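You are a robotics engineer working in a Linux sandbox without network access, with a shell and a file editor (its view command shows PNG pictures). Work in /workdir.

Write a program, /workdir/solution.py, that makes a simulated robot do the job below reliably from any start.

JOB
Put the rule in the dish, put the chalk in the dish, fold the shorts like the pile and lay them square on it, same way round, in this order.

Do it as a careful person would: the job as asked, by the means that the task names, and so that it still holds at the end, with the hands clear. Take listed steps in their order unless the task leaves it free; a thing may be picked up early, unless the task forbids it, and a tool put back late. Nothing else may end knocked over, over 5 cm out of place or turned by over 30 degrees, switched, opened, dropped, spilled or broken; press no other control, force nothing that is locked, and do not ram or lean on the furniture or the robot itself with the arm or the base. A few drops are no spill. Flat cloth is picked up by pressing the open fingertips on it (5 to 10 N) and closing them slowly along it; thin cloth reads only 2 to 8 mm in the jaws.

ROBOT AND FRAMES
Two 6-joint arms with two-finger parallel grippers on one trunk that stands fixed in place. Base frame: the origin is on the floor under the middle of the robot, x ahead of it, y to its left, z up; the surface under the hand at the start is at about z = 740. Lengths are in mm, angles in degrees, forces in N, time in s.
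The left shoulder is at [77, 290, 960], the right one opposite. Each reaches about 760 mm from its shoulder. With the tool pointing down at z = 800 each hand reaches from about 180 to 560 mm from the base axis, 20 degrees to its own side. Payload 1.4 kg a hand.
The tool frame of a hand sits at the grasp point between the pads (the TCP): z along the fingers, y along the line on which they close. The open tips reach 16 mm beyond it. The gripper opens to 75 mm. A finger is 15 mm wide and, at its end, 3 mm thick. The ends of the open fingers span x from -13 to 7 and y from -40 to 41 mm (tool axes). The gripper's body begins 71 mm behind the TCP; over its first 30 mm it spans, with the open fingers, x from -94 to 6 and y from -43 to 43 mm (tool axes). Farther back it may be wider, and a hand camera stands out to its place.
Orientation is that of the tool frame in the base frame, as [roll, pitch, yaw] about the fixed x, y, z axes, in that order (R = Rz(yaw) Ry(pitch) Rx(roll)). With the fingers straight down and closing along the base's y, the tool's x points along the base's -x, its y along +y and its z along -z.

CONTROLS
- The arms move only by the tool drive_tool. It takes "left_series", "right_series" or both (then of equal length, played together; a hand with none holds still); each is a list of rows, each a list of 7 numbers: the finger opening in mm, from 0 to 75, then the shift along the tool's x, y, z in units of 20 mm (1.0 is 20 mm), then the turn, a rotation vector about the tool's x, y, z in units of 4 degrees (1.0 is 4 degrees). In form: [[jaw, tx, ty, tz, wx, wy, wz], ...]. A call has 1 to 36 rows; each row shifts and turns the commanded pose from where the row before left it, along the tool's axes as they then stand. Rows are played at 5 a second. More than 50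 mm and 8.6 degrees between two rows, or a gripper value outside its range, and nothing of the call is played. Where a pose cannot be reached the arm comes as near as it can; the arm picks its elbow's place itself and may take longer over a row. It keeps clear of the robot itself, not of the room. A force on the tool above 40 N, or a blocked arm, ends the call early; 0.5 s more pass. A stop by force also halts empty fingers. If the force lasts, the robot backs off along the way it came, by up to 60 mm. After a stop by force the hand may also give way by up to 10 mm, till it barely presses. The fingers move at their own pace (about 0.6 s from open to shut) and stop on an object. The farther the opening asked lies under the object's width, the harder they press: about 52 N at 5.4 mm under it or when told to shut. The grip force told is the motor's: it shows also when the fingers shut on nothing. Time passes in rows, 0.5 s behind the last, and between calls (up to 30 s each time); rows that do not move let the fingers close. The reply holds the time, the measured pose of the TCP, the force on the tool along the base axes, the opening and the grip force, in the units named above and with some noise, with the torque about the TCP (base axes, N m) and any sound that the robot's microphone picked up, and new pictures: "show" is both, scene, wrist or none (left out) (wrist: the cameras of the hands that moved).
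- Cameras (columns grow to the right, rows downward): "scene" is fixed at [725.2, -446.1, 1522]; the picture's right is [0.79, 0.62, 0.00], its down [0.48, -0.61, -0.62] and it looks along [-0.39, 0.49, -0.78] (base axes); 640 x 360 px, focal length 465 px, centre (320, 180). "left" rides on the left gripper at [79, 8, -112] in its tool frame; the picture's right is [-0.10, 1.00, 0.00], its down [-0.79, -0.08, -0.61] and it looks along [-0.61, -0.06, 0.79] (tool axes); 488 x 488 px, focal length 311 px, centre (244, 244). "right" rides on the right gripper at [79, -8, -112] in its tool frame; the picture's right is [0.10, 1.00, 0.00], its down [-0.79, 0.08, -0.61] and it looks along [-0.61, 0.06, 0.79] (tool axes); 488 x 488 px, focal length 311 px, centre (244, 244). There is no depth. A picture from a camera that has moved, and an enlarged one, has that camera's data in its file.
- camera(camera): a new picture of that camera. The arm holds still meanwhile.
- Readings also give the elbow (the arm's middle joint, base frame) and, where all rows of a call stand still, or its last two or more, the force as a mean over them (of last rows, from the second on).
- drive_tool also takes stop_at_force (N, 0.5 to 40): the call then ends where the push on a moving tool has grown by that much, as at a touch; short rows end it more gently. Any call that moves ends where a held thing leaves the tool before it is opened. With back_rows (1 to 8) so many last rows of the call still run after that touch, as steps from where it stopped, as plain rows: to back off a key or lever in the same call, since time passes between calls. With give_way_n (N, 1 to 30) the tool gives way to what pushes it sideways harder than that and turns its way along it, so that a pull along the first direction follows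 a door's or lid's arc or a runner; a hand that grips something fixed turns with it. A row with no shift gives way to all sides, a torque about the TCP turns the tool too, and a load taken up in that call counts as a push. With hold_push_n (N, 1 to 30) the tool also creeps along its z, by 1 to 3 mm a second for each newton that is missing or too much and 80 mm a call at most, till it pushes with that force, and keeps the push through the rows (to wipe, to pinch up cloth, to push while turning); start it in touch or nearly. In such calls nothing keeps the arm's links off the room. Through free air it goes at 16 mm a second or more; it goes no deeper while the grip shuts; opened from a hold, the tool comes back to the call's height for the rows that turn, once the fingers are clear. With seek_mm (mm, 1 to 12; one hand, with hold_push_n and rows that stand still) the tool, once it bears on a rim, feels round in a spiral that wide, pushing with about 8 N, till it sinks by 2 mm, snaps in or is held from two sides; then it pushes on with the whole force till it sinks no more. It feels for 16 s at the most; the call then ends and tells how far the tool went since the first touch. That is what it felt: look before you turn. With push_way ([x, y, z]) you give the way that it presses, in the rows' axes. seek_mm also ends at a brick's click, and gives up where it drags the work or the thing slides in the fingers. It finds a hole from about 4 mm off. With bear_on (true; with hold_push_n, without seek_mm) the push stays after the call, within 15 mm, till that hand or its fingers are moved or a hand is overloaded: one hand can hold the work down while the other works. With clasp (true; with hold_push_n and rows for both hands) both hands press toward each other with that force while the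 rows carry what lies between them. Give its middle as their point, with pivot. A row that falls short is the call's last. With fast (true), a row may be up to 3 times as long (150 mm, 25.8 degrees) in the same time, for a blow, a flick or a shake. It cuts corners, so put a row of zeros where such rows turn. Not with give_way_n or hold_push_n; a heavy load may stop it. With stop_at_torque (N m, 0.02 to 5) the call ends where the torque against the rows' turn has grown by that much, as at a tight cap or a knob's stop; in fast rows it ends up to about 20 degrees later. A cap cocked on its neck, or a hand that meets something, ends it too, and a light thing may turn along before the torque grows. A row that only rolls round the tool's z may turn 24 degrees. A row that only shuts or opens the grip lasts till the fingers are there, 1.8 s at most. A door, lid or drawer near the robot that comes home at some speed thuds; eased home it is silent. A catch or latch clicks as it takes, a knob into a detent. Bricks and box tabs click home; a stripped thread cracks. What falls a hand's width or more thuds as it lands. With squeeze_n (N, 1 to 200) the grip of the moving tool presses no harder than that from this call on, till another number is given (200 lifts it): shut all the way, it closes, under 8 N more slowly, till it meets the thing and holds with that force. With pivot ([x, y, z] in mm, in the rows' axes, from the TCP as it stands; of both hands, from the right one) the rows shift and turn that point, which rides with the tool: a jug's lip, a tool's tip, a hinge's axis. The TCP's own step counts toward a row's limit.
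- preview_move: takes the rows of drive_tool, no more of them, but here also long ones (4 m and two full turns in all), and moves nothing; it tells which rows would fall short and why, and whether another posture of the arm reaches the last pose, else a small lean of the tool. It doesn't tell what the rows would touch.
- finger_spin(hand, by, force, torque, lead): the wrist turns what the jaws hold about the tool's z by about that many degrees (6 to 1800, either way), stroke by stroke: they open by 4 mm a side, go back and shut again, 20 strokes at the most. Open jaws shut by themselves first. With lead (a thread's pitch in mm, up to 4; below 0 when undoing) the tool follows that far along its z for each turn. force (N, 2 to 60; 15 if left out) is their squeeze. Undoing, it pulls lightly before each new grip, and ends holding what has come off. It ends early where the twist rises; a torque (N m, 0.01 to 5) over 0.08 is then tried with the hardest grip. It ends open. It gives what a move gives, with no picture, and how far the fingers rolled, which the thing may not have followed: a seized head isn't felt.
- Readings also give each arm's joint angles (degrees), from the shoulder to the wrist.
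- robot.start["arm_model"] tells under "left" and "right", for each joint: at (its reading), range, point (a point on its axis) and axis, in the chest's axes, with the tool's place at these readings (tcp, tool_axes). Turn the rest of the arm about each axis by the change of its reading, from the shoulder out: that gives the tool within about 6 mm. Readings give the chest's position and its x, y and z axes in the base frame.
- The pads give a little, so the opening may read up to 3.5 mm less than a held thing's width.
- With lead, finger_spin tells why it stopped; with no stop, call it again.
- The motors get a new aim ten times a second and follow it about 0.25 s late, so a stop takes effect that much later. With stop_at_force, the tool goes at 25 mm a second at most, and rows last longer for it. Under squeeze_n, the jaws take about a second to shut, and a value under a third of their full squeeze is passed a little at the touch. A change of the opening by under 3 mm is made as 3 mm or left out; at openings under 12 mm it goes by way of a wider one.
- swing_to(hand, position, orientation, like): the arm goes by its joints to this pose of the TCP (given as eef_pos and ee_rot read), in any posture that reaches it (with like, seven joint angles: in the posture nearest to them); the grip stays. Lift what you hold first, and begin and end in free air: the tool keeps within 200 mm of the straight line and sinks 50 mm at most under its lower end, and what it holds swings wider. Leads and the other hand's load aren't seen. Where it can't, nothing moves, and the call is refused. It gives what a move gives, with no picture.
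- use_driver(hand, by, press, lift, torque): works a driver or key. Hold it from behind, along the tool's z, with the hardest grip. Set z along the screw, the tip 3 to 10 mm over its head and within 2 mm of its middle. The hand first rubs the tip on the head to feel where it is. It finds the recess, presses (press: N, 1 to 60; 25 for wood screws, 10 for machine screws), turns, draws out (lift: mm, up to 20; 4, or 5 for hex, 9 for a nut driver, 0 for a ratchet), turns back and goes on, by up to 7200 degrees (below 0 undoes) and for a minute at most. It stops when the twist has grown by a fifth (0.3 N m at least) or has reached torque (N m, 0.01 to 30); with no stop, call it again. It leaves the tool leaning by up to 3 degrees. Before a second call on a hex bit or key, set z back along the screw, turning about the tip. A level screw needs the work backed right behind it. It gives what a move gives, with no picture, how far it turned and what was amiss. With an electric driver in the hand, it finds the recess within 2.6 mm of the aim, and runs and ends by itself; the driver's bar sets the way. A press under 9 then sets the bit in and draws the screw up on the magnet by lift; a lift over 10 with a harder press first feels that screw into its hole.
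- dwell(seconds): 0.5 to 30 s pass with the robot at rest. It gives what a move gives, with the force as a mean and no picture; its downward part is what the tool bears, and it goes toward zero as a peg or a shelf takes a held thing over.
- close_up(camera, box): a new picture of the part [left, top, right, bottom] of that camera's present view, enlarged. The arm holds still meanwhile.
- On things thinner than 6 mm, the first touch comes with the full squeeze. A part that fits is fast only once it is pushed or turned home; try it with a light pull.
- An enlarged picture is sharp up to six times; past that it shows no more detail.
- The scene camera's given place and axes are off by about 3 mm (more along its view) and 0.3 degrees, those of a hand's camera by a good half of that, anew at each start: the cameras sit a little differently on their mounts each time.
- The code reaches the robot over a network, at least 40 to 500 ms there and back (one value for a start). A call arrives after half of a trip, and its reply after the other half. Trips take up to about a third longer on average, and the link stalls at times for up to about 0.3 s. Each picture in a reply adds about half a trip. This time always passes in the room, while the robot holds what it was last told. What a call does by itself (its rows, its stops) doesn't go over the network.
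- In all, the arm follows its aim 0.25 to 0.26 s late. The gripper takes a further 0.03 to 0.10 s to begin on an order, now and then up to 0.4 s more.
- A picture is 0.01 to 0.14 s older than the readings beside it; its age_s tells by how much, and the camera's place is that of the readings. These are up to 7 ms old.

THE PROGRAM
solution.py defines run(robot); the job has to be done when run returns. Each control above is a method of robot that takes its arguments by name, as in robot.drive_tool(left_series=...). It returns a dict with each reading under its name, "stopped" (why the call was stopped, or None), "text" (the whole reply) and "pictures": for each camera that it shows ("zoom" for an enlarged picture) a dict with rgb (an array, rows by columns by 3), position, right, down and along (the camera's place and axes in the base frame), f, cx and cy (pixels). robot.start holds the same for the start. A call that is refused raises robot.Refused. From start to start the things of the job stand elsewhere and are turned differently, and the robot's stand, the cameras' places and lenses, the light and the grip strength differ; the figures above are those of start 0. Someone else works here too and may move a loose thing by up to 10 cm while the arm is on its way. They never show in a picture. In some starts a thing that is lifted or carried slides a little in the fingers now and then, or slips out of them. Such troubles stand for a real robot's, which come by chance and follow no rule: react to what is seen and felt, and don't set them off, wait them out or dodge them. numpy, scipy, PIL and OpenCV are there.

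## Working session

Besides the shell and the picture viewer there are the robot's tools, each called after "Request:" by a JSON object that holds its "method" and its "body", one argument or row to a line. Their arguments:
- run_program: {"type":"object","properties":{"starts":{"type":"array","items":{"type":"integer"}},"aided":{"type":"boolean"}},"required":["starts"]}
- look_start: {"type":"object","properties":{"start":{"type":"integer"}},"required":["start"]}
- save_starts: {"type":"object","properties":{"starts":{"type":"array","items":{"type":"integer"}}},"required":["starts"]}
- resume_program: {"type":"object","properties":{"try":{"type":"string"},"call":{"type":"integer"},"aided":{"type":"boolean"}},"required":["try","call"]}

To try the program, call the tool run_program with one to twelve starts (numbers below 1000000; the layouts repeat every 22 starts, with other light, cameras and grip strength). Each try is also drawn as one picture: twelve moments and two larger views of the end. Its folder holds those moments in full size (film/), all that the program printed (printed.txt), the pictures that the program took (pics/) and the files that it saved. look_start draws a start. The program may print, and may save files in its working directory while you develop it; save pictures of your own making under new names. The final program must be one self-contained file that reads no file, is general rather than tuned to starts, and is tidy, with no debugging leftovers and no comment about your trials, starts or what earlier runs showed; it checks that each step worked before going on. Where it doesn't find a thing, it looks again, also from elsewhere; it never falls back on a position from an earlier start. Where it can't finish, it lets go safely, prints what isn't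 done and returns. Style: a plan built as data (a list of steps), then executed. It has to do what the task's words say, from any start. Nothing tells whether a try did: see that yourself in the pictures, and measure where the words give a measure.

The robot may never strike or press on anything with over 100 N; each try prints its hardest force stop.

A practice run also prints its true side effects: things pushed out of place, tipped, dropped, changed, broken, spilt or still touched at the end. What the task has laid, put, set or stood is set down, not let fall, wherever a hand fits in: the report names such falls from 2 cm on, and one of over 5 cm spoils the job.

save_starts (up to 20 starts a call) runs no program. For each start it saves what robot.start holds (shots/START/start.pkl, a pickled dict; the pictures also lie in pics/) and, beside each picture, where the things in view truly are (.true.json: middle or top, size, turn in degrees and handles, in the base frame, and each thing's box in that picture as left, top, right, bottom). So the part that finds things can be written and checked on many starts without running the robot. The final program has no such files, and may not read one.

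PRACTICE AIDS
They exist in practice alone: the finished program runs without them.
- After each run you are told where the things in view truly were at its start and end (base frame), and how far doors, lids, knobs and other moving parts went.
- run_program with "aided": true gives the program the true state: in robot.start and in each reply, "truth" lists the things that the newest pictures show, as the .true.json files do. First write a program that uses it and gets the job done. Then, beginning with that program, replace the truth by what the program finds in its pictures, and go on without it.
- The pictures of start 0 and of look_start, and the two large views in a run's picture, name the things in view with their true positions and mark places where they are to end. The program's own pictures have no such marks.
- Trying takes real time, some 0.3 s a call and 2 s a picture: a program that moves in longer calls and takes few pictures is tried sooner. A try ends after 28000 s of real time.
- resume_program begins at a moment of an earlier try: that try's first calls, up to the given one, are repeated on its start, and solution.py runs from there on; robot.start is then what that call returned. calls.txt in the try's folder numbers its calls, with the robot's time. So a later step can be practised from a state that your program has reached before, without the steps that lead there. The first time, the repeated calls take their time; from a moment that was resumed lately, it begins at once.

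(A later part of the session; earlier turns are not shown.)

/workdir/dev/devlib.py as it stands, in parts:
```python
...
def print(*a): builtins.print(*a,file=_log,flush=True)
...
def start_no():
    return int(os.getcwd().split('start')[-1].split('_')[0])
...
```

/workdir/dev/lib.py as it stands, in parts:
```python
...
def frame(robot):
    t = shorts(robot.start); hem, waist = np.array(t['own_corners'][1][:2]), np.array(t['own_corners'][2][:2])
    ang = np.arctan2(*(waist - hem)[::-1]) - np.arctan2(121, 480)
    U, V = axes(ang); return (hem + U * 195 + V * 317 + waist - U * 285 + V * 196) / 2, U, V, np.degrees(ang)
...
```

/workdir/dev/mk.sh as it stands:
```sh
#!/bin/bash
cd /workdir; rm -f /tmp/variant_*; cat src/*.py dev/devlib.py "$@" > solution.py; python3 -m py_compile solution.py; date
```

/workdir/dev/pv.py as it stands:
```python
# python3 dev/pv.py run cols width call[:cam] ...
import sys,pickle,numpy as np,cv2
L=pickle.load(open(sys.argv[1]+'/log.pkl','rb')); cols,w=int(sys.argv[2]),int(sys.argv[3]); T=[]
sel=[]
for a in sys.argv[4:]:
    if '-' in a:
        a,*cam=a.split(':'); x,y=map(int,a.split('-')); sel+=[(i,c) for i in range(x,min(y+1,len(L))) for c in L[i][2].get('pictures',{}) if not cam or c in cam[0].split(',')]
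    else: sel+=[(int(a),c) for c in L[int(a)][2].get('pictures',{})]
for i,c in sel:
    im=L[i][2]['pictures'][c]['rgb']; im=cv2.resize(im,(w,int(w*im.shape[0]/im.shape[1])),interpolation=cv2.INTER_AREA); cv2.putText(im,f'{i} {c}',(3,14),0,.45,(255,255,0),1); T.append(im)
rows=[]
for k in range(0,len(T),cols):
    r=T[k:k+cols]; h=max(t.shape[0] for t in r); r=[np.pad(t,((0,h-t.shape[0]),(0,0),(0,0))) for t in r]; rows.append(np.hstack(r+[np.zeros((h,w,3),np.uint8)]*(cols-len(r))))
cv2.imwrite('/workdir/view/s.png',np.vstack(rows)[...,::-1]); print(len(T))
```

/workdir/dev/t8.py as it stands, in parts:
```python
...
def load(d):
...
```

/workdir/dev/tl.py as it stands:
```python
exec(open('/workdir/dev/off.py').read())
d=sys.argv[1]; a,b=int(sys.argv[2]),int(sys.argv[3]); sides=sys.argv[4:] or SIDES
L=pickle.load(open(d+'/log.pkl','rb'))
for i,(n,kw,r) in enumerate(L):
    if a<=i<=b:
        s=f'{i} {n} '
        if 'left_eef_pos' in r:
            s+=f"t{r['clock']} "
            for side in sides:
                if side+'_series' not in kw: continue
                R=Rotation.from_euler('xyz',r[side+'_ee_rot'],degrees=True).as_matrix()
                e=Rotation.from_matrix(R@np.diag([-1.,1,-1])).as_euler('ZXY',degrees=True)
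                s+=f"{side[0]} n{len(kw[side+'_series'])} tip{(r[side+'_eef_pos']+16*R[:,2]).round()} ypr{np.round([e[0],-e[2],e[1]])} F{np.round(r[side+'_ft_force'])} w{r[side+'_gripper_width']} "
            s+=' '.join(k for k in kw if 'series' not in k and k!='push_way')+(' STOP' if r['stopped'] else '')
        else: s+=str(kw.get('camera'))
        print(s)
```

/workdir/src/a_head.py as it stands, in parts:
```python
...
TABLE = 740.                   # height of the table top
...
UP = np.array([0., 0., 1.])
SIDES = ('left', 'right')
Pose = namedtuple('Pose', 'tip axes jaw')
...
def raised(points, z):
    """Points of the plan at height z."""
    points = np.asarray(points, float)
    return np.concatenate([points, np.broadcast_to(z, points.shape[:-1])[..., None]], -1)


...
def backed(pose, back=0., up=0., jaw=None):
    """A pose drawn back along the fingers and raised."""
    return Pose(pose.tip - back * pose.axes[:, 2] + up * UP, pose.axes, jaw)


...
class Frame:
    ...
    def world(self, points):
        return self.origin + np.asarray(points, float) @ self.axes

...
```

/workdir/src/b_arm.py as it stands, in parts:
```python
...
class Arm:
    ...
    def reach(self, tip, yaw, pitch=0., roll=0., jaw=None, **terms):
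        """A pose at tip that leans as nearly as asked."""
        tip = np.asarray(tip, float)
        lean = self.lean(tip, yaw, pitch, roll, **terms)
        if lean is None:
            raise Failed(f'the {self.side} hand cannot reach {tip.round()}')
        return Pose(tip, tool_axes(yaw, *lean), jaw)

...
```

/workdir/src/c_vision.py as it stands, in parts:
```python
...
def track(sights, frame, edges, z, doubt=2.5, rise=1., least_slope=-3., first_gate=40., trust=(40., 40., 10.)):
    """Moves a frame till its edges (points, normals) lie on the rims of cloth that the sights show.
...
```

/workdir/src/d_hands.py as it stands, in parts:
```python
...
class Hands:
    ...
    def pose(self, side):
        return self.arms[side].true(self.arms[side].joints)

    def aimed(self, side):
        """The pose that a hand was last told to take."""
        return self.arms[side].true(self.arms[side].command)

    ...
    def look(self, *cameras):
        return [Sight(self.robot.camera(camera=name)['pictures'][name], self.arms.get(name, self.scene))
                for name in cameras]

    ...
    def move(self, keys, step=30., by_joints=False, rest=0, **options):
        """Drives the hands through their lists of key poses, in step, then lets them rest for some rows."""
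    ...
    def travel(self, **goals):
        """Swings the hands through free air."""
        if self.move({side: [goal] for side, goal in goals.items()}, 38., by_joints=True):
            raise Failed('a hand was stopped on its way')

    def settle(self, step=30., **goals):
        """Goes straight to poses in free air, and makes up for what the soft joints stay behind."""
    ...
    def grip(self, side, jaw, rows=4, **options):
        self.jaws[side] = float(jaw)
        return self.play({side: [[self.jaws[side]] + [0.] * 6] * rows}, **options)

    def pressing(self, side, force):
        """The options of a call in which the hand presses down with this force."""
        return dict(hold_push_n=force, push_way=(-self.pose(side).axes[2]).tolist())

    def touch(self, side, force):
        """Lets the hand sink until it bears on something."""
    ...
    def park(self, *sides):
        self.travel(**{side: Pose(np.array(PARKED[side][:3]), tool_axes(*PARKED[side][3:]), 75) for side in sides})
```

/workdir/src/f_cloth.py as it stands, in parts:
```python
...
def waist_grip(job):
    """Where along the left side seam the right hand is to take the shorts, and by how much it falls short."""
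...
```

```bash
cd /workdir && python3 dev/tl.py runs/032_start15 60 110 left; python3 dev/tl.py runs/032_start3 60 200 | cut -c1-210
```

```text
60 drive_tool t135.7 l n1 tip[ 290.  293. 1000.] ypr[ 4. 12. -2.] F[ 1. -1.  0.] w75.0 
61 drive_tool t138.3 l n9 tip[314.  60. 859.] ypr[-2. -7.  2.] F[-4.  2. -1.] w75.0 
62 camera left
63 drive_tool t140.8 l n7 tip[311.  60. 761.] ypr[-1. -7.  2.] F[-0.  0.  2.] w40.0 
64 drive_tool t142.1 l n3 tip[310.  61. 753.] ypr[-2. -7.  3.] F[-0. -0.  2.] w40.0 hold_push_n
65 drive_tool t143.4 l n3 tip[310.  60. 746.] ypr[-2. -7.  3.] F[-2.  1.  5.] w40.0 hold_push_n
66 drive_tool t144.7 l n3 tip[310.  59. 745.] ypr[-2. -7.  2.] F[-2.  2. 10.] w39.9 hold_push_n
67 drive_tool t147.0 l n8 tip[306.  43. 744.] ypr[-2. -7.  3.] F[ 1.  2. 10.] w0.0 squeeze_n hold_push_n
68 drive_tool t148.7 l n4 tip[302.  47. 745.] ypr[-2. -9.  4.] F[-0.  4. 11.] w39.7 
69 drive_tool t150.4 l n5 tip[317.  34. 863.] ypr[-1. -6.  2.] F[ 0. -2. -2.] w40.0 
70 drive_tool t151.9 l n1 tip[311.  58. 852.] ypr[-1. -7.  3.] F[ 4. -4. -0.] w75.0 
71 camera left
72 drive_tool t154.5 l n7 tip[305.  58. 757.] ypr[-1. -7.  3.] F[-0.  2.  2.] w39.9 
73 drive_tool t155.8 l n3 tip[305.  58. 749.] ypr[-1. -7.  3.] F[ 0. -0.  2.] w39.9 hold_push_n
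74 drive_tool t157.1 l n3 tip[305.  58. 744.] ypr[-1. -7.  3.] F[ 0.  2. 13.] w39.7 hold_push_n
75 drive_tool t158.4 l n3 tip[305.  58. 745.] ypr[-1. -7.  3.] F[0. 1. 9.] w39.8 hold_push_n
76 drive_tool t160.7 l n8 tip[301.  39. 744.] ypr[-1. -7.  3.] F[ 2.  2. 10.] w0.0 squeeze_n hold_push_n
77 drive_tool t162.4 l n4 tip[298.  43. 746.] ypr[-1. -8.  4.] F[-2.  4. 12.] w39.8 
78 drive_tool t164.2 l n5 tip[312.  33. 862.] ypr[-1. -7.  2.] F[ 1. -1. -1.] w40.0 
79 drive_tool t165.6 l n1 tip[306.  50. 851.] ypr[ 0. -7.  3.] F[ 5. -4. -1.] w75.0 
80 camera left
81 drive_tool t168.1 l n7 tip[298.  48. 754.] ypr[-0. -7.  3.] F[-2.  3.  1.] w39.8 
82 drive_tool t169.6 l n4 tip[302.  45. 756.] ypr[-0. -7.  2.] F[-3.  3.  1.] w39.8 
83 drive_tool t170.9 l n3 tip[302.  46. 749.] ypr[-0. -7.  3.] F[-0.  0.  2.] w39.8 hold_push_n
84 drive_tool t172.2 l n3 tip[301.  45. 745.] ypr[-0. -7.  2.] F[ 1.  0. 12.] w39.6 hold_push_n
85 drive_tool t173.5 l n3 tip[301.  45. 745.] ypr[-0. -7.  2.] F[0. 2. 9.] w39.7 hold_push_n
86 drive_tool t175.8 l n8 tip[297.  28. 744.] ypr[-1. -8.  3.] F[ 2.  2. 10.] w0.0 squeeze_n hold_push_n
87 drive_tool t177.9 l n4 tip[293.  33. 746.] ypr[-1. -9.  4.] F[ 1.  3. 12.] w39.7 
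88 drive_tool t179.6 l n5 tip[308.  19. 864.] ypr[-0. -6.  2.] F[ 1.  0. -2.] w40.0 
89 drive_tool t181.1 l n1 tip[301.  31. 853.] ypr[ 0. -7.  3.] F[ 4. -4. -1.] w75.0 
90 camera left
91 drive_tool t183.5 l n7 tip[294.  30. 755.] ypr[ 1. -7.  3.] F[0. 1. 1.] w39.9 
92 drive_tool t185.1 l n4 tip[295.  30. 755.] ypr[ 1. -7.  3.] F[-0.  0. -0.] w39.9 
93 drive_tool t186.4 l n3 tip[295.  30. 749.] ypr[ 1. -7.  3.] F[-1. -0.  1.] w39.9 hold_push_n
94 drive_tool t187.7 l n3 tip[294.  29. 745.] ypr[ 1. -7.  3.] F[ 3.  0. 12.] w39.8 hold_push_n
95 drive_tool t190.0 l n8 tip[291.  12. 744.] ypr[ 1. -7.  3.] F[-1.  3.  9.] w0.0 squeeze_n hold_push_n
96 drive_tool t191.7 l n4 tip[287.  16. 746.] ypr[ 1. -9.  4.] F[-2.  3. 11.] w39.7 
97 drive_tool t193.4 l n5 tip[301.   4. 865.] ypr[ 1. -7.  2.] F[ 0.  0. -1.] w40.0 
98 drive_tool t194.8 l n1 tip[295.  30. 853.] ypr[ 2. -7.  3.] F[ 4. -4. -2.] w75.0 
99 camera left
100 drive_tool t197.3 l n7 tip[290.  24. 755.] ypr[ 2. -7.  3.] F[-1.  1.  2.] w40.0 
101 drive_tool t198.8 l n4 tip[288.  25. 755.] ypr[ 2. -7.  3.] F[ 4. -3. -2.] w40.0 
102 drive_tool t200.3 l n4 tip[287.  25. 758.] ypr[ 2. -7.  3.] F[ 3. -3. -2.] w40.0 
103 drive_tool t201.6 l n3 tip[287.  25. 753.] ypr[ 2. -7.  3.] F[-1.  0.  3.] w40.0 hold_push_n
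104 drive_tool t202.9 l n3 tip[287.  25. 746.] ypr[ 2. -7.  3.] F[-2.  3.  9.] w39.9 hold_push_n
105 drive_tool t204.2 l n3 tip[287.  25. 746.] ypr[ 2. -7.  3.] F[-0.  2.  8.] w39.9 hold_push_n
106 drive_tool t206.6 l n8 tip[284.   8. 744.] ypr[ 1. -8.  3.] F[ 5. -2. 11.] w0.0 squeeze_n hold_push_n
107 drive_tool t208.3 l n4 tip[279.  14. 746.] ypr[ 1. -9.  5.] F[ 3. -0. 12.] w39.7 
108 drive_tool t210.0 l n5 tip[296.  -0. 864.] ypr[ 2. -7.  2.] F[ 1. -0. -2.] w40.0 
60 drive_tool t123.3 l n1 tip[ 296.  299. 1001.] ypr[-3. 14.  1.] F[ 1. -1.  2.] w75.0 
61 drive_tool t126.4 l n11 tip[264.   1. 860.] ypr[-10.  -4.   2.] F[-4.  5.  0.] w75.0 
62 camera left
63 drive_tool t129.1 l n7 tip[259.   2. 760.] ypr[-9. -4.  2.] F[0. 0. 2.] w40.0 
64 drive_tool t130.6 l n3 tip[259.   2. 751.] ypr[-9. -4.  2.] F[-2.  3.  1.] w40.0 hold_push_n
65 drive_tool t132.0 l n3 tip[259.   1. 746.] ypr[-9. -4.  2.] F[ 0.  1. 10.] w39.8 hold_push_n
66 drive_tool t133.4 l n3 tip[259.   1. 746.] ypr[-9. -4.  2.] F[-1.  4.  9.] w39.8 hold_push_n
67 drive_tool t135.9 l n8 tip[255. -15. 745.] ypr[-10.  -5.   2.] F[-2.  3. 10.] w0.0 squeeze_n hold_push_n
68 drive_tool t137.7 l n4 tip[251. -11. 747.] ypr[-10.  -6.   3.] F[-1.  5. 12.] w39.8 
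69 drive_tool t139.6 l n5 tip[265. -27. 865.] ypr[-10.  -3.   1.] F[ 0. -0. -2.] w40.0 
70 drive_tool t140.6 l n1 tip[256.   2. 852.] ypr[-9. -5.  3.] F[ 3. -3. -1.] w75.0 
71 camera left
72 drive_tool t143.4 l n7 tip[258.  -2. 756.] ypr[-9. -4.  2.] F[-1. -0.  2.] w40.5 
73 drive_tool t144.8 l n3 tip[258.  -2. 747.] ypr[-9. -4.  2.] F[-2.  3.  3.] w40.5 hold_push_n
74 drive_tool t146.2 l n3 tip[257.  -3. 745.] ypr[-9. -5.  1.] F[-1.  1. 11.] w40.2 hold_push_n
75 drive_tool t148.7 l n8 tip[254. -19. 745.] ypr[-9. -5.  2.] F[1. 1. 9.] w0.0 squeeze_n hold_push_n
76 drive_tool t150.7 l n4 tip[251. -14. 746.] ypr[-9. -6.  3.] F[ 0.  4. 13.] w39.8 
77 drive_tool t152.6 l n5 tip[264. -28. 865.] ypr[-9. -3.  1.] F[ 2.  0. -1.] w40.0 
78 drive_tool t154.1 l n1 tip[258. -11. 851.] ypr[-8. -4.  2.] F[ 3. -5. -0.] w75.0 
79 camera left
80 drive_tool t157.0 l n7 tip[253.  -9. 755.] ypr[-8. -4.  2.] F[-1.  0.  2.] w40.0 
81 drive_tool t158.6 l n4 tip[255. -13. 756.] ypr[-8. -4.  1.] F[-2.  4.  2.] w40.0 
82 drive_tool t160.1 l n3 tip[254. -12. 749.] ypr[-8. -4.  2.] F[0. 1. 3.] w40.0 hold_push_n
83 drive_tool t161.5 l n3 tip[253. -12. 746.] ypr[-8. -4.  2.] F[-1.  2. 12.] w39.8 hold_push_n
84 drive_tool t163.9 l n8 tip[251. -30. 745.] ypr[-9. -5.  2.] F[-1.  5.  9.] w0.0 squeeze_n hold_push_n
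85 drive_tool t165.9 l n4 tip[247. -23. 747.] ypr[-9. -6.  3.] F[ 3. -0. 12.] w39.6 
86 drive_tool t167.8 l n5 tip[261. -37. 865.] ypr[-8. -4.  1.] F[ 1. -1. -2.] w40.0 
87 drive_tool t169.3 l n1 tip[253. -23. 851.] ypr[-8. -5.  2.] F[ 3. -5. -1.] w75.0 
88 camera left
89 drive_tool t172.0 l n7 tip[247. -27. 754.] ypr[-7. -4.  2.] F[0. 1. 2.] w39.6 
90 drive_tool t173.7 l n4 tip[248. -29. 755.] ypr[-7. -4.  1.] F[-1.  4.  0.] w39.6 
91 drive_tool t175.1 l n3 tip[247. -29. 750.] ypr[-7. -4.  2.] F[-1.  2.  1.] w39.6 hold_push_n
92 drive_tool t176.5 l n3 tip[247. -29. 746.] ypr[-7. -5.  2.] F[-2.  3. 13.] w39.3 hold_push_n
93 drive_tool t179.0 l n8 tip[243. -43. 747.] ypr[-8. -5.  3.] F[-1.  4. 10.] w2.1 squeeze_n hold_push_n
94 drive_tool t180.4 l n3 tip[246. -49. 762.] ypr[-7. -4.  2.] F[ 1. -1. -2.] w2.1 
95 drive_tool t185.3 r n20 tip[ 572. -109.  862.] ypr[-0. 32.  4.] F[-0.  0.  2.] w75.0 
96 camera right
97 drive_tool t188.0 r n7 tip[ 588. -102.  766.] ypr[-0. 32.  4.] F[-5. -2.  2.] w40.0 
98 drive_tool t189.4 r n3 tip[ 588. -103.  758.] ypr[-0. 32.  4.] F[-3. -1.  2.] w40.0 hold_push_n
99 drive_tool t190.8 r n3 tip[ 590. -102.  752.] ypr[-1. 32.  4.] F[-5. -1.  6.] w40.0 hold_push_n
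100 drive_tool t192.2 r n3 tip[ 592. -102.  751.] ypr[-1. 33.  4.] F[-7. -3. 10.] w40.0 hold_push_n
101 drive_tool t194.7 r n8 tip[ 596. -117.  750.] ypr[-1. 34.  5.] F[ 1.  2. 10.] w0.0 squeeze_n hold_push_n
102 drive_tool t196.7 r n4 tip[ 600. -113.  753.] ypr[-1. 35.  6.] F[-7.  0.  8.] w39.8 
103 drive_tool t198.5 r n5 tip[ 560. -125.  859.] ypr[-1. 33.  4.] F[ 1. -0. -2.] w40.0 
104 drive_tool t199.6 r n1 tip[ 575. -103.  854.] ypr[-0. 33.  4.] F[-6. -3. -0.] w75.0 
105 camera right
106 drive_tool t202.3 r n7 tip[ 589. -104.  757.] ypr[-1. 32.  4.] F[-8. -3.  2.] w39.6 
107 drive_tool t204.0 r n4 tip[ 592. -103.  761.] ypr[-1. 33.  4.] F[-1. -1.  0.] w39.6 
108 drive_tool t205.6 r n4 tip[ 591. -103.  761.] ypr[-1. 33.  4.] F[ 7.  3. -3.] w39.6 
109 drive_tool t207.1 r n3 tip[ 590. -104.  757.] ypr[-1. 32.  4.] F[ 0. -1.  2.] w39.6 hold_push_n
110 drive_tool t209.5 r n8 tip[ 594. -119.  750.] ypr[-1. 34.  4.] F[-3.  0. 10.] w0.0 squeeze_n hold_push_n
111 drive_tool t211.3 r n4 tip[ 599. -113.  752.] ypr[-0. 35.  6.] F[-1.  2. 11.] w39.8 
112 drive_tool t213.1 r n5 tip[ 561. -125.  859.] ypr[-0. 33.  4.] F[ 0. -0. -2.] w40.0 
113 drive_tool t214.7 r n1 tip[ 574. -112.  853.] ypr[-0. 33.  4.] F[-6. -3. -0.] w75.0 
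114 camera right
115 drive_tool t217.4 r n7 tip[ 589. -113.  757.] ypr[-1. 32.  4.] F[-6. -3.  1.] w39.6 
116 drive_tool t219.0 r n4 tip[ 592. -113.  759.] ypr[-1. 32.  4.] F[-3.  0. -1.] w39.6 
117 drive_tool t220.6 r n4 tip[ 592. -115.  760.] ypr[-1. 32.  4.] F[-1.  1. -2.] w39.6 
118 drive_tool t222.1 r n3 tip[ 592. -115.  757.] ypr[-1. 32.  4.] F[-0. -0.  1.] w39.6 hold_push_n
119 drive_tool t224.5 r n8 tip[ 596. -134.  749.] ypr[-1. 33.  4.] F[-7. -1. 11.] w0.0 squeeze_n hold_push_n
120 drive_tool t226.5 r n4 tip[ 600. -126.  751.] ypr[ 0. 34.  6.] F[-4.  2. 12.] w39.8 
121 drive_tool t228.4 r n5 tip[ 565. -138.  860.] ypr[ 0. 33.  4.] F[ 0. -1. -2.] w40.0 
122 drive_tool t229.9 r n1 tip[ 577. -129.  854.] ypr[ 0. 33.  4.] F[-5. -3. -1.] w75.0 
123 camera right
124 drive_tool t232.6 r n7 tip[ 587. -130.  754.] ypr[-0. 32.  3.] F[-6. -1.  1.] w40.0 
125 drive_tool t234.2 r n4 tip[ 594. -128.  761.] ypr[-0. 33.  4.] F[-5. -2.  0.] w40.0 
126 drive_tool t235.8 r n4 tip[ 593. -129.  761.] ypr[-0. 32.  4.] F[ 6.  3. -2.] w40.0 
127 drive_tool t237.2 r n3 tip[ 591. -130.  755.] ypr[-0. 32.  3.] F[-2. -0.  2.] w40.0 hold_push_n
128 drive_tool t238.7 r n3 tip[ 594. -129.  751.] ypr[-0. 33.  4.] F[-8. -0. 10.] w40.0 hold_push_n
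129 drive_tool t240.1 r n3 tip[ 594. -129.  751.] ypr[-0. 33.  4.] F[-7. -2. 10.] w40.0 hold_push_n
130 drive_tool t242.5 r n8 tip[ 597. -142.  750.] ypr[ 0. 34.  6.] F[-0.  3.  9.] w1.8 squeeze_n hold_push_n
131 drive_tool t244.0 r n3 tip[ 591. -150.  763.] ypr[-0. 32.  4.] F[-1.  2. -2.] w1.8 
132 drive_tool t247.7 l n14 tip[333. 138. 977.] ypr[-10.   4. -47.] F[-4. -2. -2.] w2.1 r n14 tip[667.  79. 909.] ypr[-0. 54. 29.] F[-8. -5. -0.] w1.8 
133 drive_tool t251.6 l n15 tip[ 310. -171.  893.] ypr[-15.   7. -66.] F[-1.  3.  2.] w2.1 r n15 tip[ 662. -126.  843.] ypr[-0. 32. 29.] F[-1.  0.  1.] w1.8 
134 camera left
135 camera right
136 camera scene
137 drive_tool t254.7 l n4 tip[ 306. -228.  832.] ypr[-16.   7. -63.] F[-3.  5.  1.] w2.1 r n4 tip[ 656. -162.  793.] ypr[-0. 33. 37.] F[ 3.  1. -1.] w1.8 
138 camera left
139 camera right
140 camera scene
141 drive_tool t258.1 l n6 tip[ 304. -278.  766.] ypr[-13.   3. -54.] F[-3.  7.  3.] w2.1 r n6 tip[ 655. -193.  755.] ypr[-1. 33. 38.] F[-4.  0.  2.] w1.8 
142 drive_tool t259.8 l n4 tip[ 302. -279.  770.] ypr[-13.   3. -54.] F[1. 1. 0.] w23.9 r n4 tip[ 656. -190.  760.] ypr[ 0. 34. 39.] F[ 8. -1. -2.] w23.7 
143 drive_tool t261.6 l n5 tip[ 314. -230.  870.] ypr[-13.   4. -53.] F[ 2. -3. -2.] w23.9 r n5 tip[ 626. -225.  869.] ypr[-0. 35. 38.] F[ 6. -0. -1.] w23.7 
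144 drive_tool t265.9 l n17 tip[299. 295. 996.] ypr[-3. 15.  1.] F[ 2. -1.  2.] w74.8 r n17 tip[ 275. -599.  972.] ypr[-48.  15.  -1.] F[ 3. -3.  1.] w74.5 
145 camera scene
146 close_up scene
147 drive_tool t267.8 l n1 tip[296. 297. 996.] ypr[-3. 15.  1.] F[ 2. -1.  0.] w74.8 
148 drive_tool t271.7 r n15 tip[ 349. -693.  999.] ypr[ 51. -16. -24.] F[ 1. -0.  2.] w74.5 
149 camera right
150 drive_tool t273.4 r n1 tip[ 328. -726. 1008.] ypr[ 52. -18. -24.] F[-4.  4. -1.] w74.5 
151 camera right
152 drive_tool t275.5 r n3 tip[ 401. -708.  991.] ypr[ 53. -31. -17.] F[-8.  4. -1.] w74.5 
153 camera right
154 drive_tool t278.2 r n4 tip[ 378. -678.  959.] ypr[ 62. -18.  -8.] F[ 7. -4.  2.] w74.5 
155 camera right
156 drive_tool t280.2 r n3 tip[ 424. -714.  960.] ypr[ 54. -11. -24.] F[-6.  6. -2.] w74.5 
157 camera right
158 drive_tool t282.0 r n2 tip[ 437. -699.  970.] ypr[ 62. -10. -19.] F[-6.  4. -2.] w74.5 
159 camera right
160 drive_tool t283.8 l n1 tip[295. 297. 996.] ypr[-3. 15.  2.] F[ 1. -0. -0.] w74.8 
161 drive_tool t289.1 l n22 tip[466. -65. 832.] ypr[-93.  32.   4.] F[-6.  4.  0.] w74.8 r n22 tip[ 445. -260.  822.] ypr[-86.  12.   0.] F[ 5.  0. -1.] w74.5 
162 drive_tool t291.1 l n6 tip[468. -69. 764.] ypr[-94.  33.   4.] F[-6.  3.  1.] w74.8 r n6 tip[ 448. -261.  755.] ypr[-88.  12.   1.] F[ 1. -1.  2.] w74.5 
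163 drive_tool t292.8 l n4 tip[469. -70. 765.] ypr[-94.  33.   4.] F[-4.  3. -1.] w74.8 r n4 tip[ 447. -261.  758.] ypr[-88.  12.   1.] F[ 0.  0. -3.] w74.5 
164 drive_tool t294.4 l n4 tip[469. -71. 766.] ypr[-94.  33.   4.] F[ 0. -1. -2.] w74.8 r n4 tip[ 449. -261.  763.] ypr[-88.  12.   1.] F[ 1. -0. -3.] w74.5 
165 drive_tool t295.8 l n3 tip[468. -71. 757.] ypr[-94.  33.   4.] F[-0.  1.  3.] w74.8 hold_push_n
166 drive_tool t297.3 l n3 tip[469. -76. 752.] ypr[-94.  34.   4.] F[-5.  5. 13.] w74.8 hold_push_n
167 drive_tool t298.7 l n3 tip[469. -76. 752.] ypr[-94.  34.   4.] F[-4.  5. 13.] w74.8 hold_push_n
168 drive_tool t304.1 l n5 tip[476. -87. 752.] ypr[-95.  37.   5.] F[-5.  4. 14.] w10.8 squeeze_n hold_push_n
169 drive_tool t305.6 r n3 tip[ 450. -261.  754.] ypr[-88.  12.   1.] F[-0. -1.  2.] w74.5 hold_push_n
170 drive_tool t307.0 r n3 tip[ 449. -261.  744.] ypr[-88.  12.   1.] F[-1.  1. 12.] w74.5 hold_push_n
171 drive_tool t308.4 r n3 tip[ 449. -261.  744.] ypr[-88.  12.   1.] F[-2. -0. 15.] w74.5 hold_push_n
172 drive_tool t314.0 r n5 tip[ 450. -260.  745.] ypr[-88.  12.   1.] F[-3. -1. 14.] w8.7 squeeze_n hold_push_n
173 drive_tool t318.4 l n16 tip[645. -82. 948.] ypr[-97.  28.  68.] F[-3.  3.  0.] w10.3 r n16 tip[ 627. -274.  950.] ypr[-87.  16.  64.] F[-3.  1.  1.] w6.2 
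174 drive_tool t322.9 l n18 tip[483. -78. 778.] ypr[-94.  32.  61.] F[ 0. -1.  4.] w10.6 r n18 tip[ 467. -262.  772.] ypr[-87.  15.  57.] F[ 1. -1.  4.] w6.2 
175 drive_tool t324.5 l n4 tip[484. -76. 781.] ypr[-92.  33.  61.] F[ 2. -1. -2.] w40.2 
176 drive_tool t326.4 l n5 tip[442. -43. 874.] ypr[-92.  33.  60.] F[ 3. -3. -2.] w40.5 
177 close_up scene
178 drive_tool t327.9 l n1 tip[440. -42. 870.] ypr[-94.  31.  59.] F[ 2. -3. -4.] w40.5 
179 drive_tool t335.0 l n31 tip[609.  -0. 903.] ypr[ 86. -36. -22.] F[-9.  1. -0.] w75.0 
180 camera left
181 camera scene
182 drive_tool t340.8 r n20 tip[ 484. -581.  782.] ypr[-49.  20.  53.] F[-2.  4.  2.] w6.2 
183 drive_tool t343.3 l n8 tip[ 453. -226.  895.] ypr[ 57. -30. -34.] F[-6.  5.  0.] w75.0 
184 camera left
185 camera scene
186 drive_tool t347.6 r n12 tip[ 462. -736.  798.] ypr[-51.  25.  53.] F[-3.  8.  1.] w6.2 
187 drive_tool t349.1 l n3 tip[ 391. -298.  915.] ypr[ 47. -29. -47.] F[ 6. -7. -0.] w75.0 
188 camera left
189 camera scene
190 drive_tool t352.7 r n8 tip[ 403. -830.  796.] ypr[-64.  31.  52.] F[ 1.  2. -1.] w6.2 
191 drive_tool t354.0 l n2 tip[ 365. -298.  976.] ypr[ 56. -42. -50.] F[ 5. -6.  1.] w75.0 
192 camera left
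193 camera scene
194 drive_tool t359.1 r n15 tip[ 314. -918.  803.] ypr[-76.  37.  50.] F[0. 9. 1.] w6.2 
195 drive_tool t360.8 r n4 tip[ 312. -921.  805.] ypr[-77.  37.  49.] F[-1.  6.  0.] w40.2 
196 drive_tool t362.6 r n5 tip[ 267. -898.  902.] ypr[-78.  37.  48.] F[ 1. -4. -1.] w40.2 
197 drive_tool t367.1 l n18 tip[300. 293. 984.] ypr[-3. 15.  1.] F[ 1. -0.  1.] w75.0 r n18 tip[ 277. -604.  980.] ypr[-48.  15.  -1.] F[ 3. -4.  1.] w75.0 
198 close_up scene
199 drive_tool t368.5 l n1 tip[297. 295. 984.] ypr[-3. 14.  1.] F[ 2. -1.  2.] w75.0 
```

View /workdir/runs/032_start3/film.png

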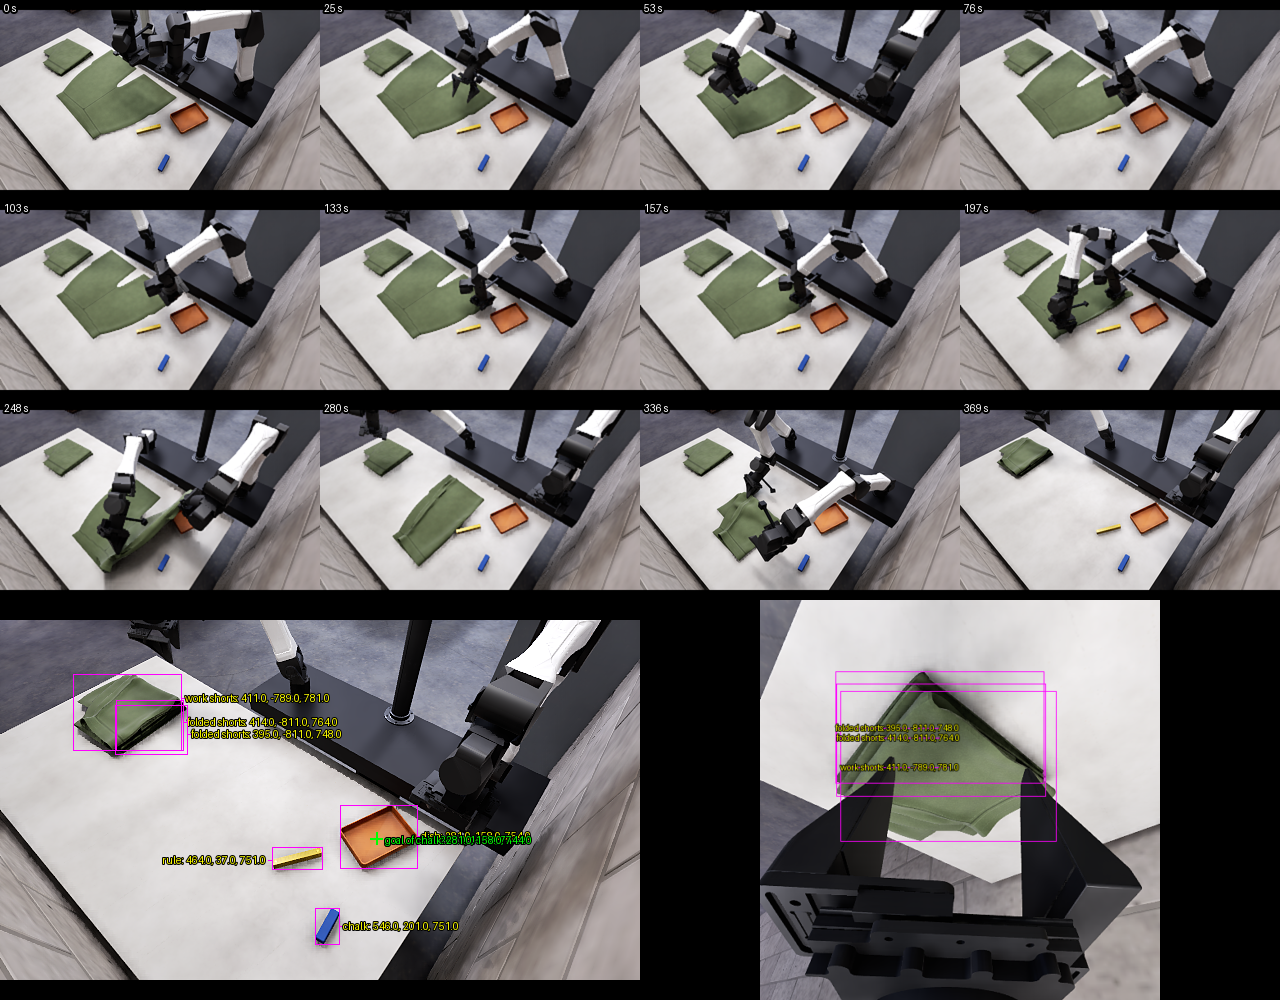

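```bash
cd /workdir && ls runs/030_start* | head -30; grep -h trial runs/030_*/my.txt | sort -k2,2n | cut -c1-120; python3 - <<'E'
import pickle,glob,numpy as np
np.set_printoptions(precision=2,suppress=True,linewidth=200)
for d in (sorted(glob.glob('runs/030_start*'))[0],'runs/032_start15'):
    L=pickle.load(open(d+'/log.pkl','rb')); c=0
    for i,(n,kw,r) in enumerate(L):
        if 'squeeze_n' in kw:
            print(d,i,{k:v for k,v in kw.items() if 'series' not in k}); print(np.array(kw['left_series'])); print(r['text']); c+=1
            if c==2: break
E
```

```text
runs/030_start15:
calls.txt
film
film.png
log.pkl
my.txt
pics
printed.txt
solution.py

runs/030_start3:
calls.txt
film
film.png
log.pkl
my.txt
pics
printed.txt
solution.py

runs/030_start46:
calls.txt
film
film.png
log.pkl
my.txt
pics
printed.txt
solution.py

trial 0 (-5, -25, 36, 22, 0) u -103 z 745 w 7.6 6.4 call 86 F(415.5 -261.9 -3.8)
trial 0 (-5, -25, 36, 22, 0) u -107 z 742 w 0.0 0.0 call 83 F(422.3 -252.8 -3.2)
trial 0 (-5, -25, 36, 22, 0) u -121 z 744 w 2.3 2.3 call 73 F(357.9 -319.9 -6.5)
trial 0 (-5, -25, 36, 22, 0) u -99 z 743 w 4.8 4.8 call 116 F(426.4 -206.0 -2.8)
trial 1 (-25, -25, 36, 24, 0) u -103 z 754 w 2.0 2.0 call 169 F(406.8 -205.0 -5.3)
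trial 1 (-25, -25, 36, 24, 0) u -106 z 746 w 2.8 2.3 call 105 F(358.4 -321.8 -4.7)
trial 1 (-25, -25, 36, 24, 0) u -117 z 746 w 2.2 2.2 call 160 F(411.2 -257.8 -3.6)
trial 1 (-25, -25, 36, 24, 0) u -119 z 749 w 0.0 0.0 call 97 F(413.0 -265.5 -4.2)
trial 2 (-50, -5, 30, 13, 22) u -120 z 742 w 0.0 0.0 call 133 F(416.7 -265.7 -4.3)
trial 2 (-50, -5, 30, 13, 22) u -130 z 746 w 4.0 4.0 call 61 F(417.9 -204.8 -4.8)
trial 2 (-50, -5, 30, 13, 22) u -140 z 743 w 2.8 2.8 call 90 F(365.9 -320.9 -4.5)
trial 2 (-50, -5, 30, 13, 22) u -141 z 745 w 3.9 3.9 call 72 F(421.4 -258.9 -4.6)
trial 3 (0, -5, 30, 36, 0) u -116 z 740 w 0.0 0.0 call 57 F(421.2 -253.5 -4.7)
trial 3 (0, -5, 30, 36, 0) u -124 z 743 w 2.5 2.8 call 157 F(359.1 -325.0 -3.5)
trial 3 (0, -5, 30, 36, 0) u -143 z 742 w 4.4 4.4 call 89 F(419.9 -209.9 -5.3)
trial 3 (0, -5, 30, 36, 0) u -147 z 742 w 3.2 3.2 call 154 F(413.7 -266.8 -4.4)
trial 4 (0, -5, 40, 46, 0) u -112 z 742 w 4.0 4.8 call 71 F(415.7 -257.0 -5.7)
trial 4 (0, -5, 40, 46, 0) u -143 z 743 w 10.6 4.4 call 119 F(363.1 -322.6 -4.2)
trial 4 (0, -5, 40, 46, 0) u -91 z 741 w 4.6 5.0 call 141 F(421.7 -206.1 -3.1)
trial 4 (0, -5, 40, 46, 0) u -91 z 741 w 6.5 2.2 call 123 F(416.5 -255.6 -3.3)
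trial 5 (0, -5, 24, 30, 0) u -105 z 742 w 0.0 0.0 call 107 F(416.3 -265.5 -3.9)
trial 5 (0, -5, 24, 30, 0) u -119 z 743 w 2.8 2.8 call 144 F(362.6 -323.0 -3.7)
trial 5 (0, -5, 24, 30, 0) u -149 z 741 w 0.0 0.0 call 129 F(422.7 -205.9 -3.8)
trial 5 (0, -5, 24, 30, 0) u -99 z 745 w 1.9 2.2 call 148 F(415.6 -261.0 -3.4)
trial 6 (8, -5, 40, 26, 0) u -109 z 743 w 6.6 2.2 call 74 F(419.0 -205.4 -4.9)
trial 6 (8, -5, 40, 26, 0) u -123 z 742 w 10.4 4.0 call 109 F(415.4 -254.7 -4.1)
trial 6 (8, -5, 40, 26, 0) u -127 z 743 w 2.1 2.5 call 131 F(358.0 -325.7 -4.9)
trial 6 (8, -5, 40, 26, 0) u -145 z 744 w 8.0 0.4 call 59 F(415.8 -257.0 -5.1)
trial 7 (-15, -35, 40, 24, 0) u -100 z 745 w 3.2 3.2 call 156 F(415.6 -208.6 -4.1)
trial 7 (-15, -35, 40, 24, 0) u -102 z 745 w 0.0 0.0 call 143 F(410.9 -261.0 -5.4)
trial 7 (-15, -35, 40, 24, 0) u -124 z 747 w 9.2 8.7 call 59 F(364.3 -307.3 -4.8)
trial 7 (-15, -35, 40, 24, 0) u -129 z 750 w 10.1 3.7 call 95 F(416.2 -253.8 -4.1)
trial 8 (-35, -25, 26, 15, 20) u -103 z 742 w 0.0 0.0 call 136 F(412.2 -260.8 -4.0)
trial 8 (-35, -25, 26, 15, 20) u -115 z 746 w 2.3 2.3 call 172 F(358.0 -325.4 -3.7)
trial 8 (-35, -25, 26, 15, 20) u -147 z 744 w 4.8 4.4 call 103 F(416.4 -210.8 -5.2)
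trial 8 (-35, -25, 26, 15, 20) u -97 z 744 w 0.0 0.0 call 119 F(408.7 -267.1 -4.5)
runs/030_start15 56 {'squeeze_n': 20, 'hold_push_n': 7, 'push_way': [-0.09400286213769175, -0.00033934339021096503, 0.9955718692068316]}
[[23.   -0.01 -0.17 -0.    0.    0.    0.  ]
 [16.   -0.01 -0.17  0.   -0.    0.    0.  ]
 [ 0.   -0.01 -0.4   0.   -0.    0.01  0.  ]
 [ 0.    0.    0.    0.    0.    0.    0.  ]
 [ 0.    0.    0.    0.    0.    0.    0.  ]
 [ 0.    0.    0.    0.    0.    0.    0.  ]
 [ 0.    0.    0.    0.    0.    0.    0.  ]]
clock: 109.2
left_eef_pos: [322.1, 28.2, 760.0]
left_ee_rot: [-178.4, -7.7, 172.7]
left_ft_force: [-1.1, 0.4, 8.0]
left_mean force: [-1.6, 2.8, 8.66]
left_moment: [0.03, -0.07, -0.03]
left_gripper_width: 0.0
left_grasp_force: 23.1
left_joint angles: [40.1, 50.4, 0.0, 86.0, 49.2, 84.5, 32.6]
left_elbow: [231.1, 156.2, 1127.9]
right_eef_pos: [264.2, -601.1, 1000.5]
right_ee_rot: [-178.0, 14.0, 133.2]
right_ft_force: [2.8, -2.2, 0.5]
right_mean force: [1.91, -2.81, 0.85]
right_moment: [-0.04, -0.07, 0.0]
right_gripper_width: 75.0
right_grasp_force: 0.1
right_joint angles: [-54.9, 17.0, 0.0, 79.6, 69.3, 90.0, -7.8]
right_elbow: [116.0, -378.9, 1213.0]
left joints allow a turn about the tool's z of: [160.0, -80.0]
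chest position: [0.1, -0.2, 960.0]
chest axes: [[1.0, 0.0, 0.0001], [0.0, 1.0, 0.0], [-0.0001, 0.0, 1.0]]
runs/030_start15 69 {'squeeze_n': 20, 'hold_push_n': 4, 'push_way': [-0.0702721651799303, 0.7772420814905293, 0.6252651993843845]}
[[ 0. -0. -0. -0. -0. -0.  0.]
 [ 0.  0.  0.  0.  0.  0.  0.]
 [ 0.  0.  0.  0.  0.  0.  0.]
 [ 0.  0.  0.  0.  0.  0.  0.]
 [ 0.  0.  0.  0.  0.  0.  0.]]
clock: 129.7
left_eef_pos: [303.4, 47.8, 764.4]
left_ee_rot: [-126.6, -8.1, 168.0]
left_ft_force: [3.6, -0.5, 0.1]
left_mean force: [2.41, 1.31, 6.23]
left_moment: [0.23, -0.04, 0.0]
left_gripper_width: 3.9
left_grasp_force: 22.1
left_joint angles: [22.2, 46.2, 0.0, 115.1, 12.9, 36.4, 17.2]
left_elbow: [254.9, 219.9, 1142.9]
right_eef_pos: [263.9, -600.8, 1000.8]
right_ee_rot: [-178.0, 14.1, 133.2]
right_ft_force: [1.6, 0.2, -0.1]
right_mean force: [0.49, -1.07, 0.08]
right_moment: [0.01, -0.03, -0.04]
right_gripper_width: 75.0
right_grasp_force: 0.1
right_joint angles: [-54.9, 16.9, 0.0, 79.7, 69.3, 90.1, -7.9]
right_elbow: [116.0, -378.9, 1213.0]
left joints allow a turn about the tool's z of: [140.0, -100.0]
chest position: [0.2, -0.2, 960.0]
chest axes: [[1.0, 0.0, 0.0], [0.0, 1.0, 0.0], [0.0, 0.0, 1.0]]
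runs/032_start15 67 {'squeeze_n': 40, 'hold_push_n': 7, 'push_way': [-0.09532835828098542, -0.06597721675258371, 0.9932570216097316]}
[[33.    0.01 -0.17 -0.01 -0.    0.    0.  ]
 [26.    0.01 -0.17 -0.01 -0.    0.    0.  ]
 [19.    0.01 -0.17 -0.01 -0.    0.    0.  ]
 [ 0.    0.04 -0.47 -0.02 -0.    0.01  0.  ]
 [ 0.    0.    0.    0.    0.    0.    0.  ]
 [ 0.    0.    0.    0.    0.    0.    0.  ]
 [ 0.    0.    0.    0.    0.    0.    0.  ]
 [ 0.    0.    0.    0.    0.    0.    0.  ]]
clock: 147.0
left_eef_pos: [308.1, 41.6, 759.4]
left_ee_rot: [176.9, -7.4, 178.6]
left_ft_force: [0.6, 1.5, 9.5]
left_mean force: [0.62, 1.51, 8.59]
left_moment: [0.0, -0.08, -0.05]
left_gripper_width: 0.0
left_grasp_force: 23.7
left_joint angles: [40.6, 48.0, 0.0, 90.9, 48.9, 87.7, 38.9]
left_elbow: [224.1, 158.9, 1136.9]
right_eef_pos: [262.9, -600.8, 1001.5]
right_ee_rot: [-177.1, 14.0, 134.3]
right_ft_force: [0.9, -2.6, 0.5]
right_mean force: [1.52, -2.34, 0.62]
right_moment: [-0.04, 0.03, -0.03]
right_gripper_width: 75.0
right_grasp_force: 0.0
right_joint angles: [-54.6, 16.6, 0.0, 79.8, 69.3, 90.8, -8.6]
right_elbow: [115.0, -378.0, 1212.9]
left joints allow a turn about the tool's z of: [160.0, -80.0]
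chest position: [0.1, -0.2, 960.0]
chest axes: [[1.0, 0.0, 0.0001], [0.0, 1.0, 0.0], [-0.0001, 0.0, 1.0]]
runs/032_start15 76 {'squeeze_n': 40, 'hold_push_n': 7, 'push_way': [-0.0878710592650505, -0.07277287481925618, 0.9934700728427501]}
[[33.    0.01 -0.17 -0.01 -0.    0.    0.  ]
 [26.    0.01 -0.17 -0.01 -0.    0.    0.  ]
 [19.    0.01 -0.17 -0.01 -0.    0.    0.  ]
 [ 0.    0.04 -0.47 -0.02 -0.    0.01  0.  ]
 [ 0.    0.    0.    0.    0.    0.    0.  ]
 [ 0.    0.    0.    0.    0.    0.    0.  ]
 [ 0.    0.    0.    0.    0.    0.    0.  ]
 [ 0.    0.    0.    0.    0.    0.    0.  ]]
clock: 160.7
left_eef_pos: [303.2, 38.4, 759.6]
left_ee_rot: [177.2, -7.1, 179.4]
left_ft_force: [1.6, 2.2, 9.8]
left_mean force: [0.27, 1.98, 8.31]
left_moment: [-0.03, -0.1, -0.03]
left_gripper_width: 0.0
left_grasp_force: 26.5
left_joint angles: [41.3, 47.2, 0.0, 92.2, 47.8, 87.5, 40.4]
left_elbow: [219.9, 159.0, 1139.1]
right_eef_pos: [262.8, -600.5, 1001.8]
right_ee_rot: [-177.1, 14.0, 134.3]
right_ft_force: [0.4, -1.2, 0.4]
right_mean force: [0.92, -1.39, 0.26]
right_moment: [-0.04, 0.05, 0.02]
right_gripper_width: 75.0
right_grasp_force: 0.0
right_joint angles: [-54.6, 16.6, 0.0, 79.9, 69.3, 90.7, -8.6]
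right_elbow: [115.0, -378.0, 1212.9]
left joints allow a turn about the tool's z of: [160.0, -70.0]
chest position: [0.1, -0.2, 960.0]
chest axes: [[1.0, 0.0, 0.0001], [0.0, 1.0, 0.0], [-0.0001, 0.0, 1.0]]
```

```bash
cd /workdir && diff <(sed -n '/^def pinch/,/^def /p' runs/030_start15/solution.py) <(sed -n '/^def pinch/,/^def /p' src/f_cloth.py); python3 dev/pv.py runs/032_start15 5 300 62 71 80 90 99; cp view/s.png view/a.png; python3 dev/pv.py runs/032_start3 5 300 96 105 114 123 134 135 138 139; python3 -c "
import cv2,numpy as np
a=cv2.imread('view/a.png');b=cv2.imread('view/s.png');cv2.imwrite('view/s.png',np.vstack([a,b]))"
```

```text
1c1
< def pinch(hands, side, force, shift=(0, 0, 0)):
---
> def pinch(hands, side, force, squeeze, shift=(0, 0, 0)):
7c7
<     if hands.move({side: keys}, rest=4, squeeze_n=20, **hands.pressing(side, force)):
---
>     if hands.move({side: keys}, rest=4, squeeze_n=squeeze, **hands.pressing(side, force)):
12,14c12
< import pickle, time, builtins, os, traceback, copy
< _log=open('my.txt','a')
< def print(*a): builtins.print(*a,file=_log,flush=True)
---
> def carry(hands, keys, step):
5
8
```

View /workdir/view/s.png

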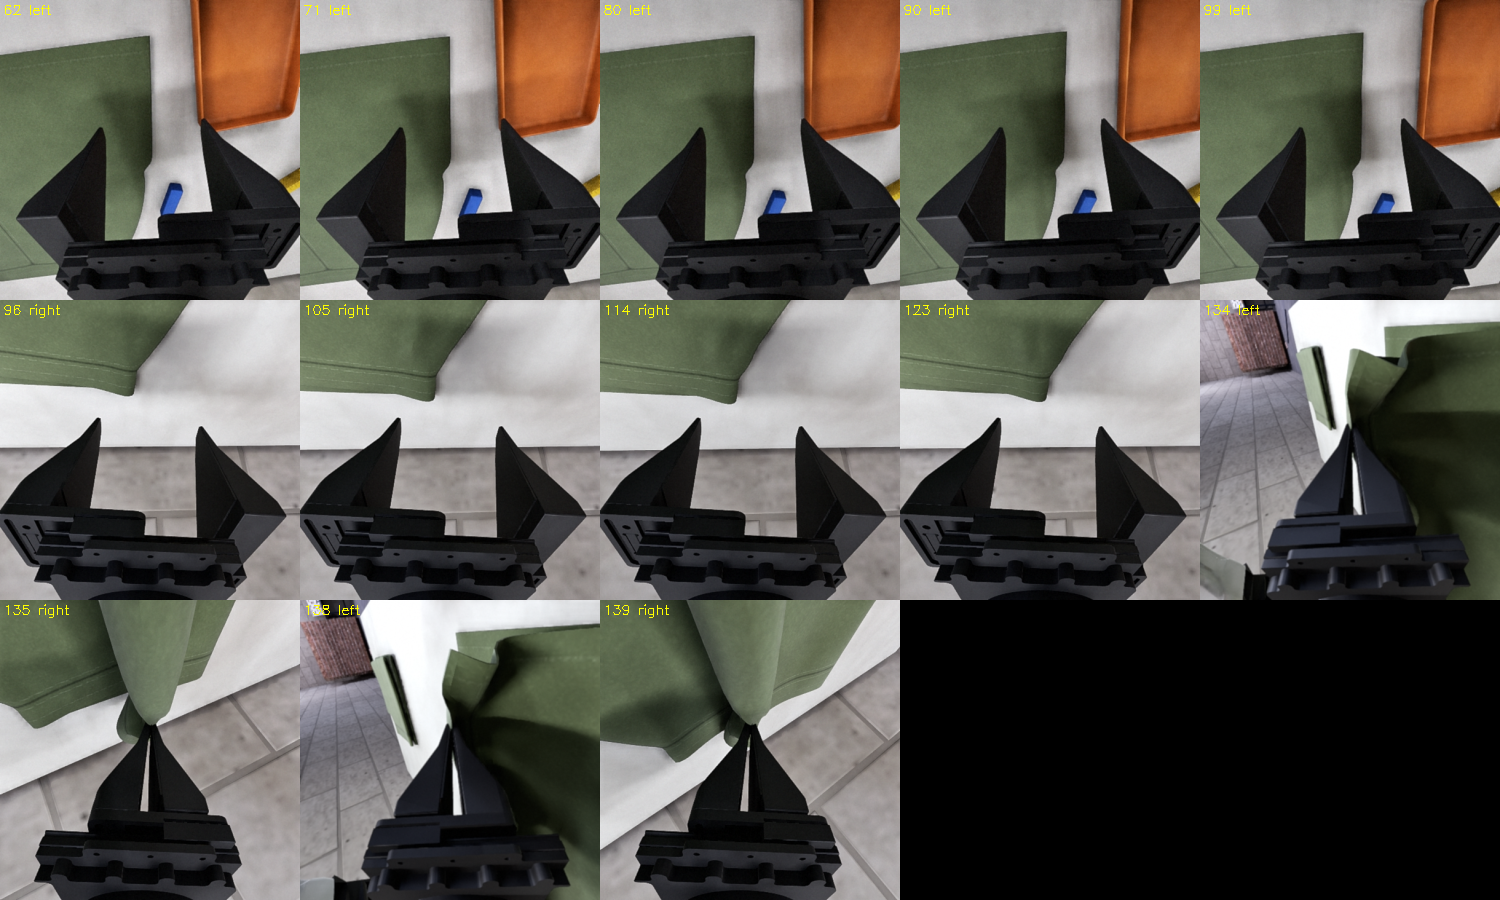

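```bash
cd /workdir && cat > dev/e18.py <<'E'
def zoom(h, side):
    return h.robot.close_up(camera=side, box=[134, 110, 354, 330])
def body(job):
    h = job.hands; s = job.shorts; rng = np.random.default_rng(start_no())
    # roll, O, depth, shift, squeeze, force
    V = [(4, 40, 26, 1, 20, 7), (4, 40, 26, 1, 40, 7), (-10, 40, 26, 0, 20, 7), (0, 56, 40, 0, 20, 7), (-10, 56, 30, 0, 7, 7), (0, 50, 50, 0, 20, 7)]
    trials = [(k, side) for k in rng.permutation(len(V)) for side in SIDES]
    for side in SIDES:
      for k in rng.permutation(len(V)):
        roll, O, depth, shift, sq, force = V[k]; arm = h.arms[side]
        u = s.hem + 55 if side == 'left' else waist_grip(job)[0]; pitch = dict(left=-5, right=30)[side]
        def P(z, jaw):
            f = job.frame; c = f.world([u, s.side(u) - depth + O / 2])
            return arm.reach(raised(c, TABLE + z + O / 2 * abs(np.sin(np.radians(roll)))), f.angle, pitch, roll, jaw, level=30., floor=TABLE + 28)
        h.travel(**{side: backed(P(16, 75), 30, 70, 75)})
        job.frame = track(h.look(side), job.frame, [(s.points, s.normals)], TABLE + 4, first_gate=20, trust=(6., 6., .5))[0]
        h.settle(**{side: P(18, O)}); h.touch(side, force); zoom(h, side); n0 = h.robot.n()
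        start = h.aimed(side); move = raised(-job.frame.v * O / 2 * shift, 0)
        jaws = [*np.arange(O - 7, 13, -7), 0.] if shift else [0.]
        keys = [Pose(start.tip + move * (1 - jaw / O), start.axes, jaw) for jaw in jaws]
        t0 = h.robot.last['clock']
        h.move({side: keys}, rest=4, squeeze_n=sq, **h.pressing(side, force)); w0 = arm.width; g0 = h.robot.last[side + '_grasp_force']; dt = h.robot.last['clock'] - t0
        zoom(h, side); a = h.aimed(side); z0 = h.pose(side).tip[2]
        h.move({side: [backed(a, 0, 35)]}, 15., squeeze_n=max(sq, 20)); zoom(h, side)
        print('trial', side, k, V[k], 'z', round(z0), 'dt', round(dt, 1), 'w', w0, arm.width, 'g', g0, 'call', n0 - h.robot.base, job.frame)
        if arm.width > 0: h.move({side: [Pose(a.tip - move * .5 + UP * 8, a.axes, None)]}, 15.)
        h.grip(side, 40, 2)
        if arm.width > 0: h.move({side: [backed(h.aimed(side), 30, 70, 75)]})
      h.park(side)
E
dev/mk.sh dev/e18.py
```

```text
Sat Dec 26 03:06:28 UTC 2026
```

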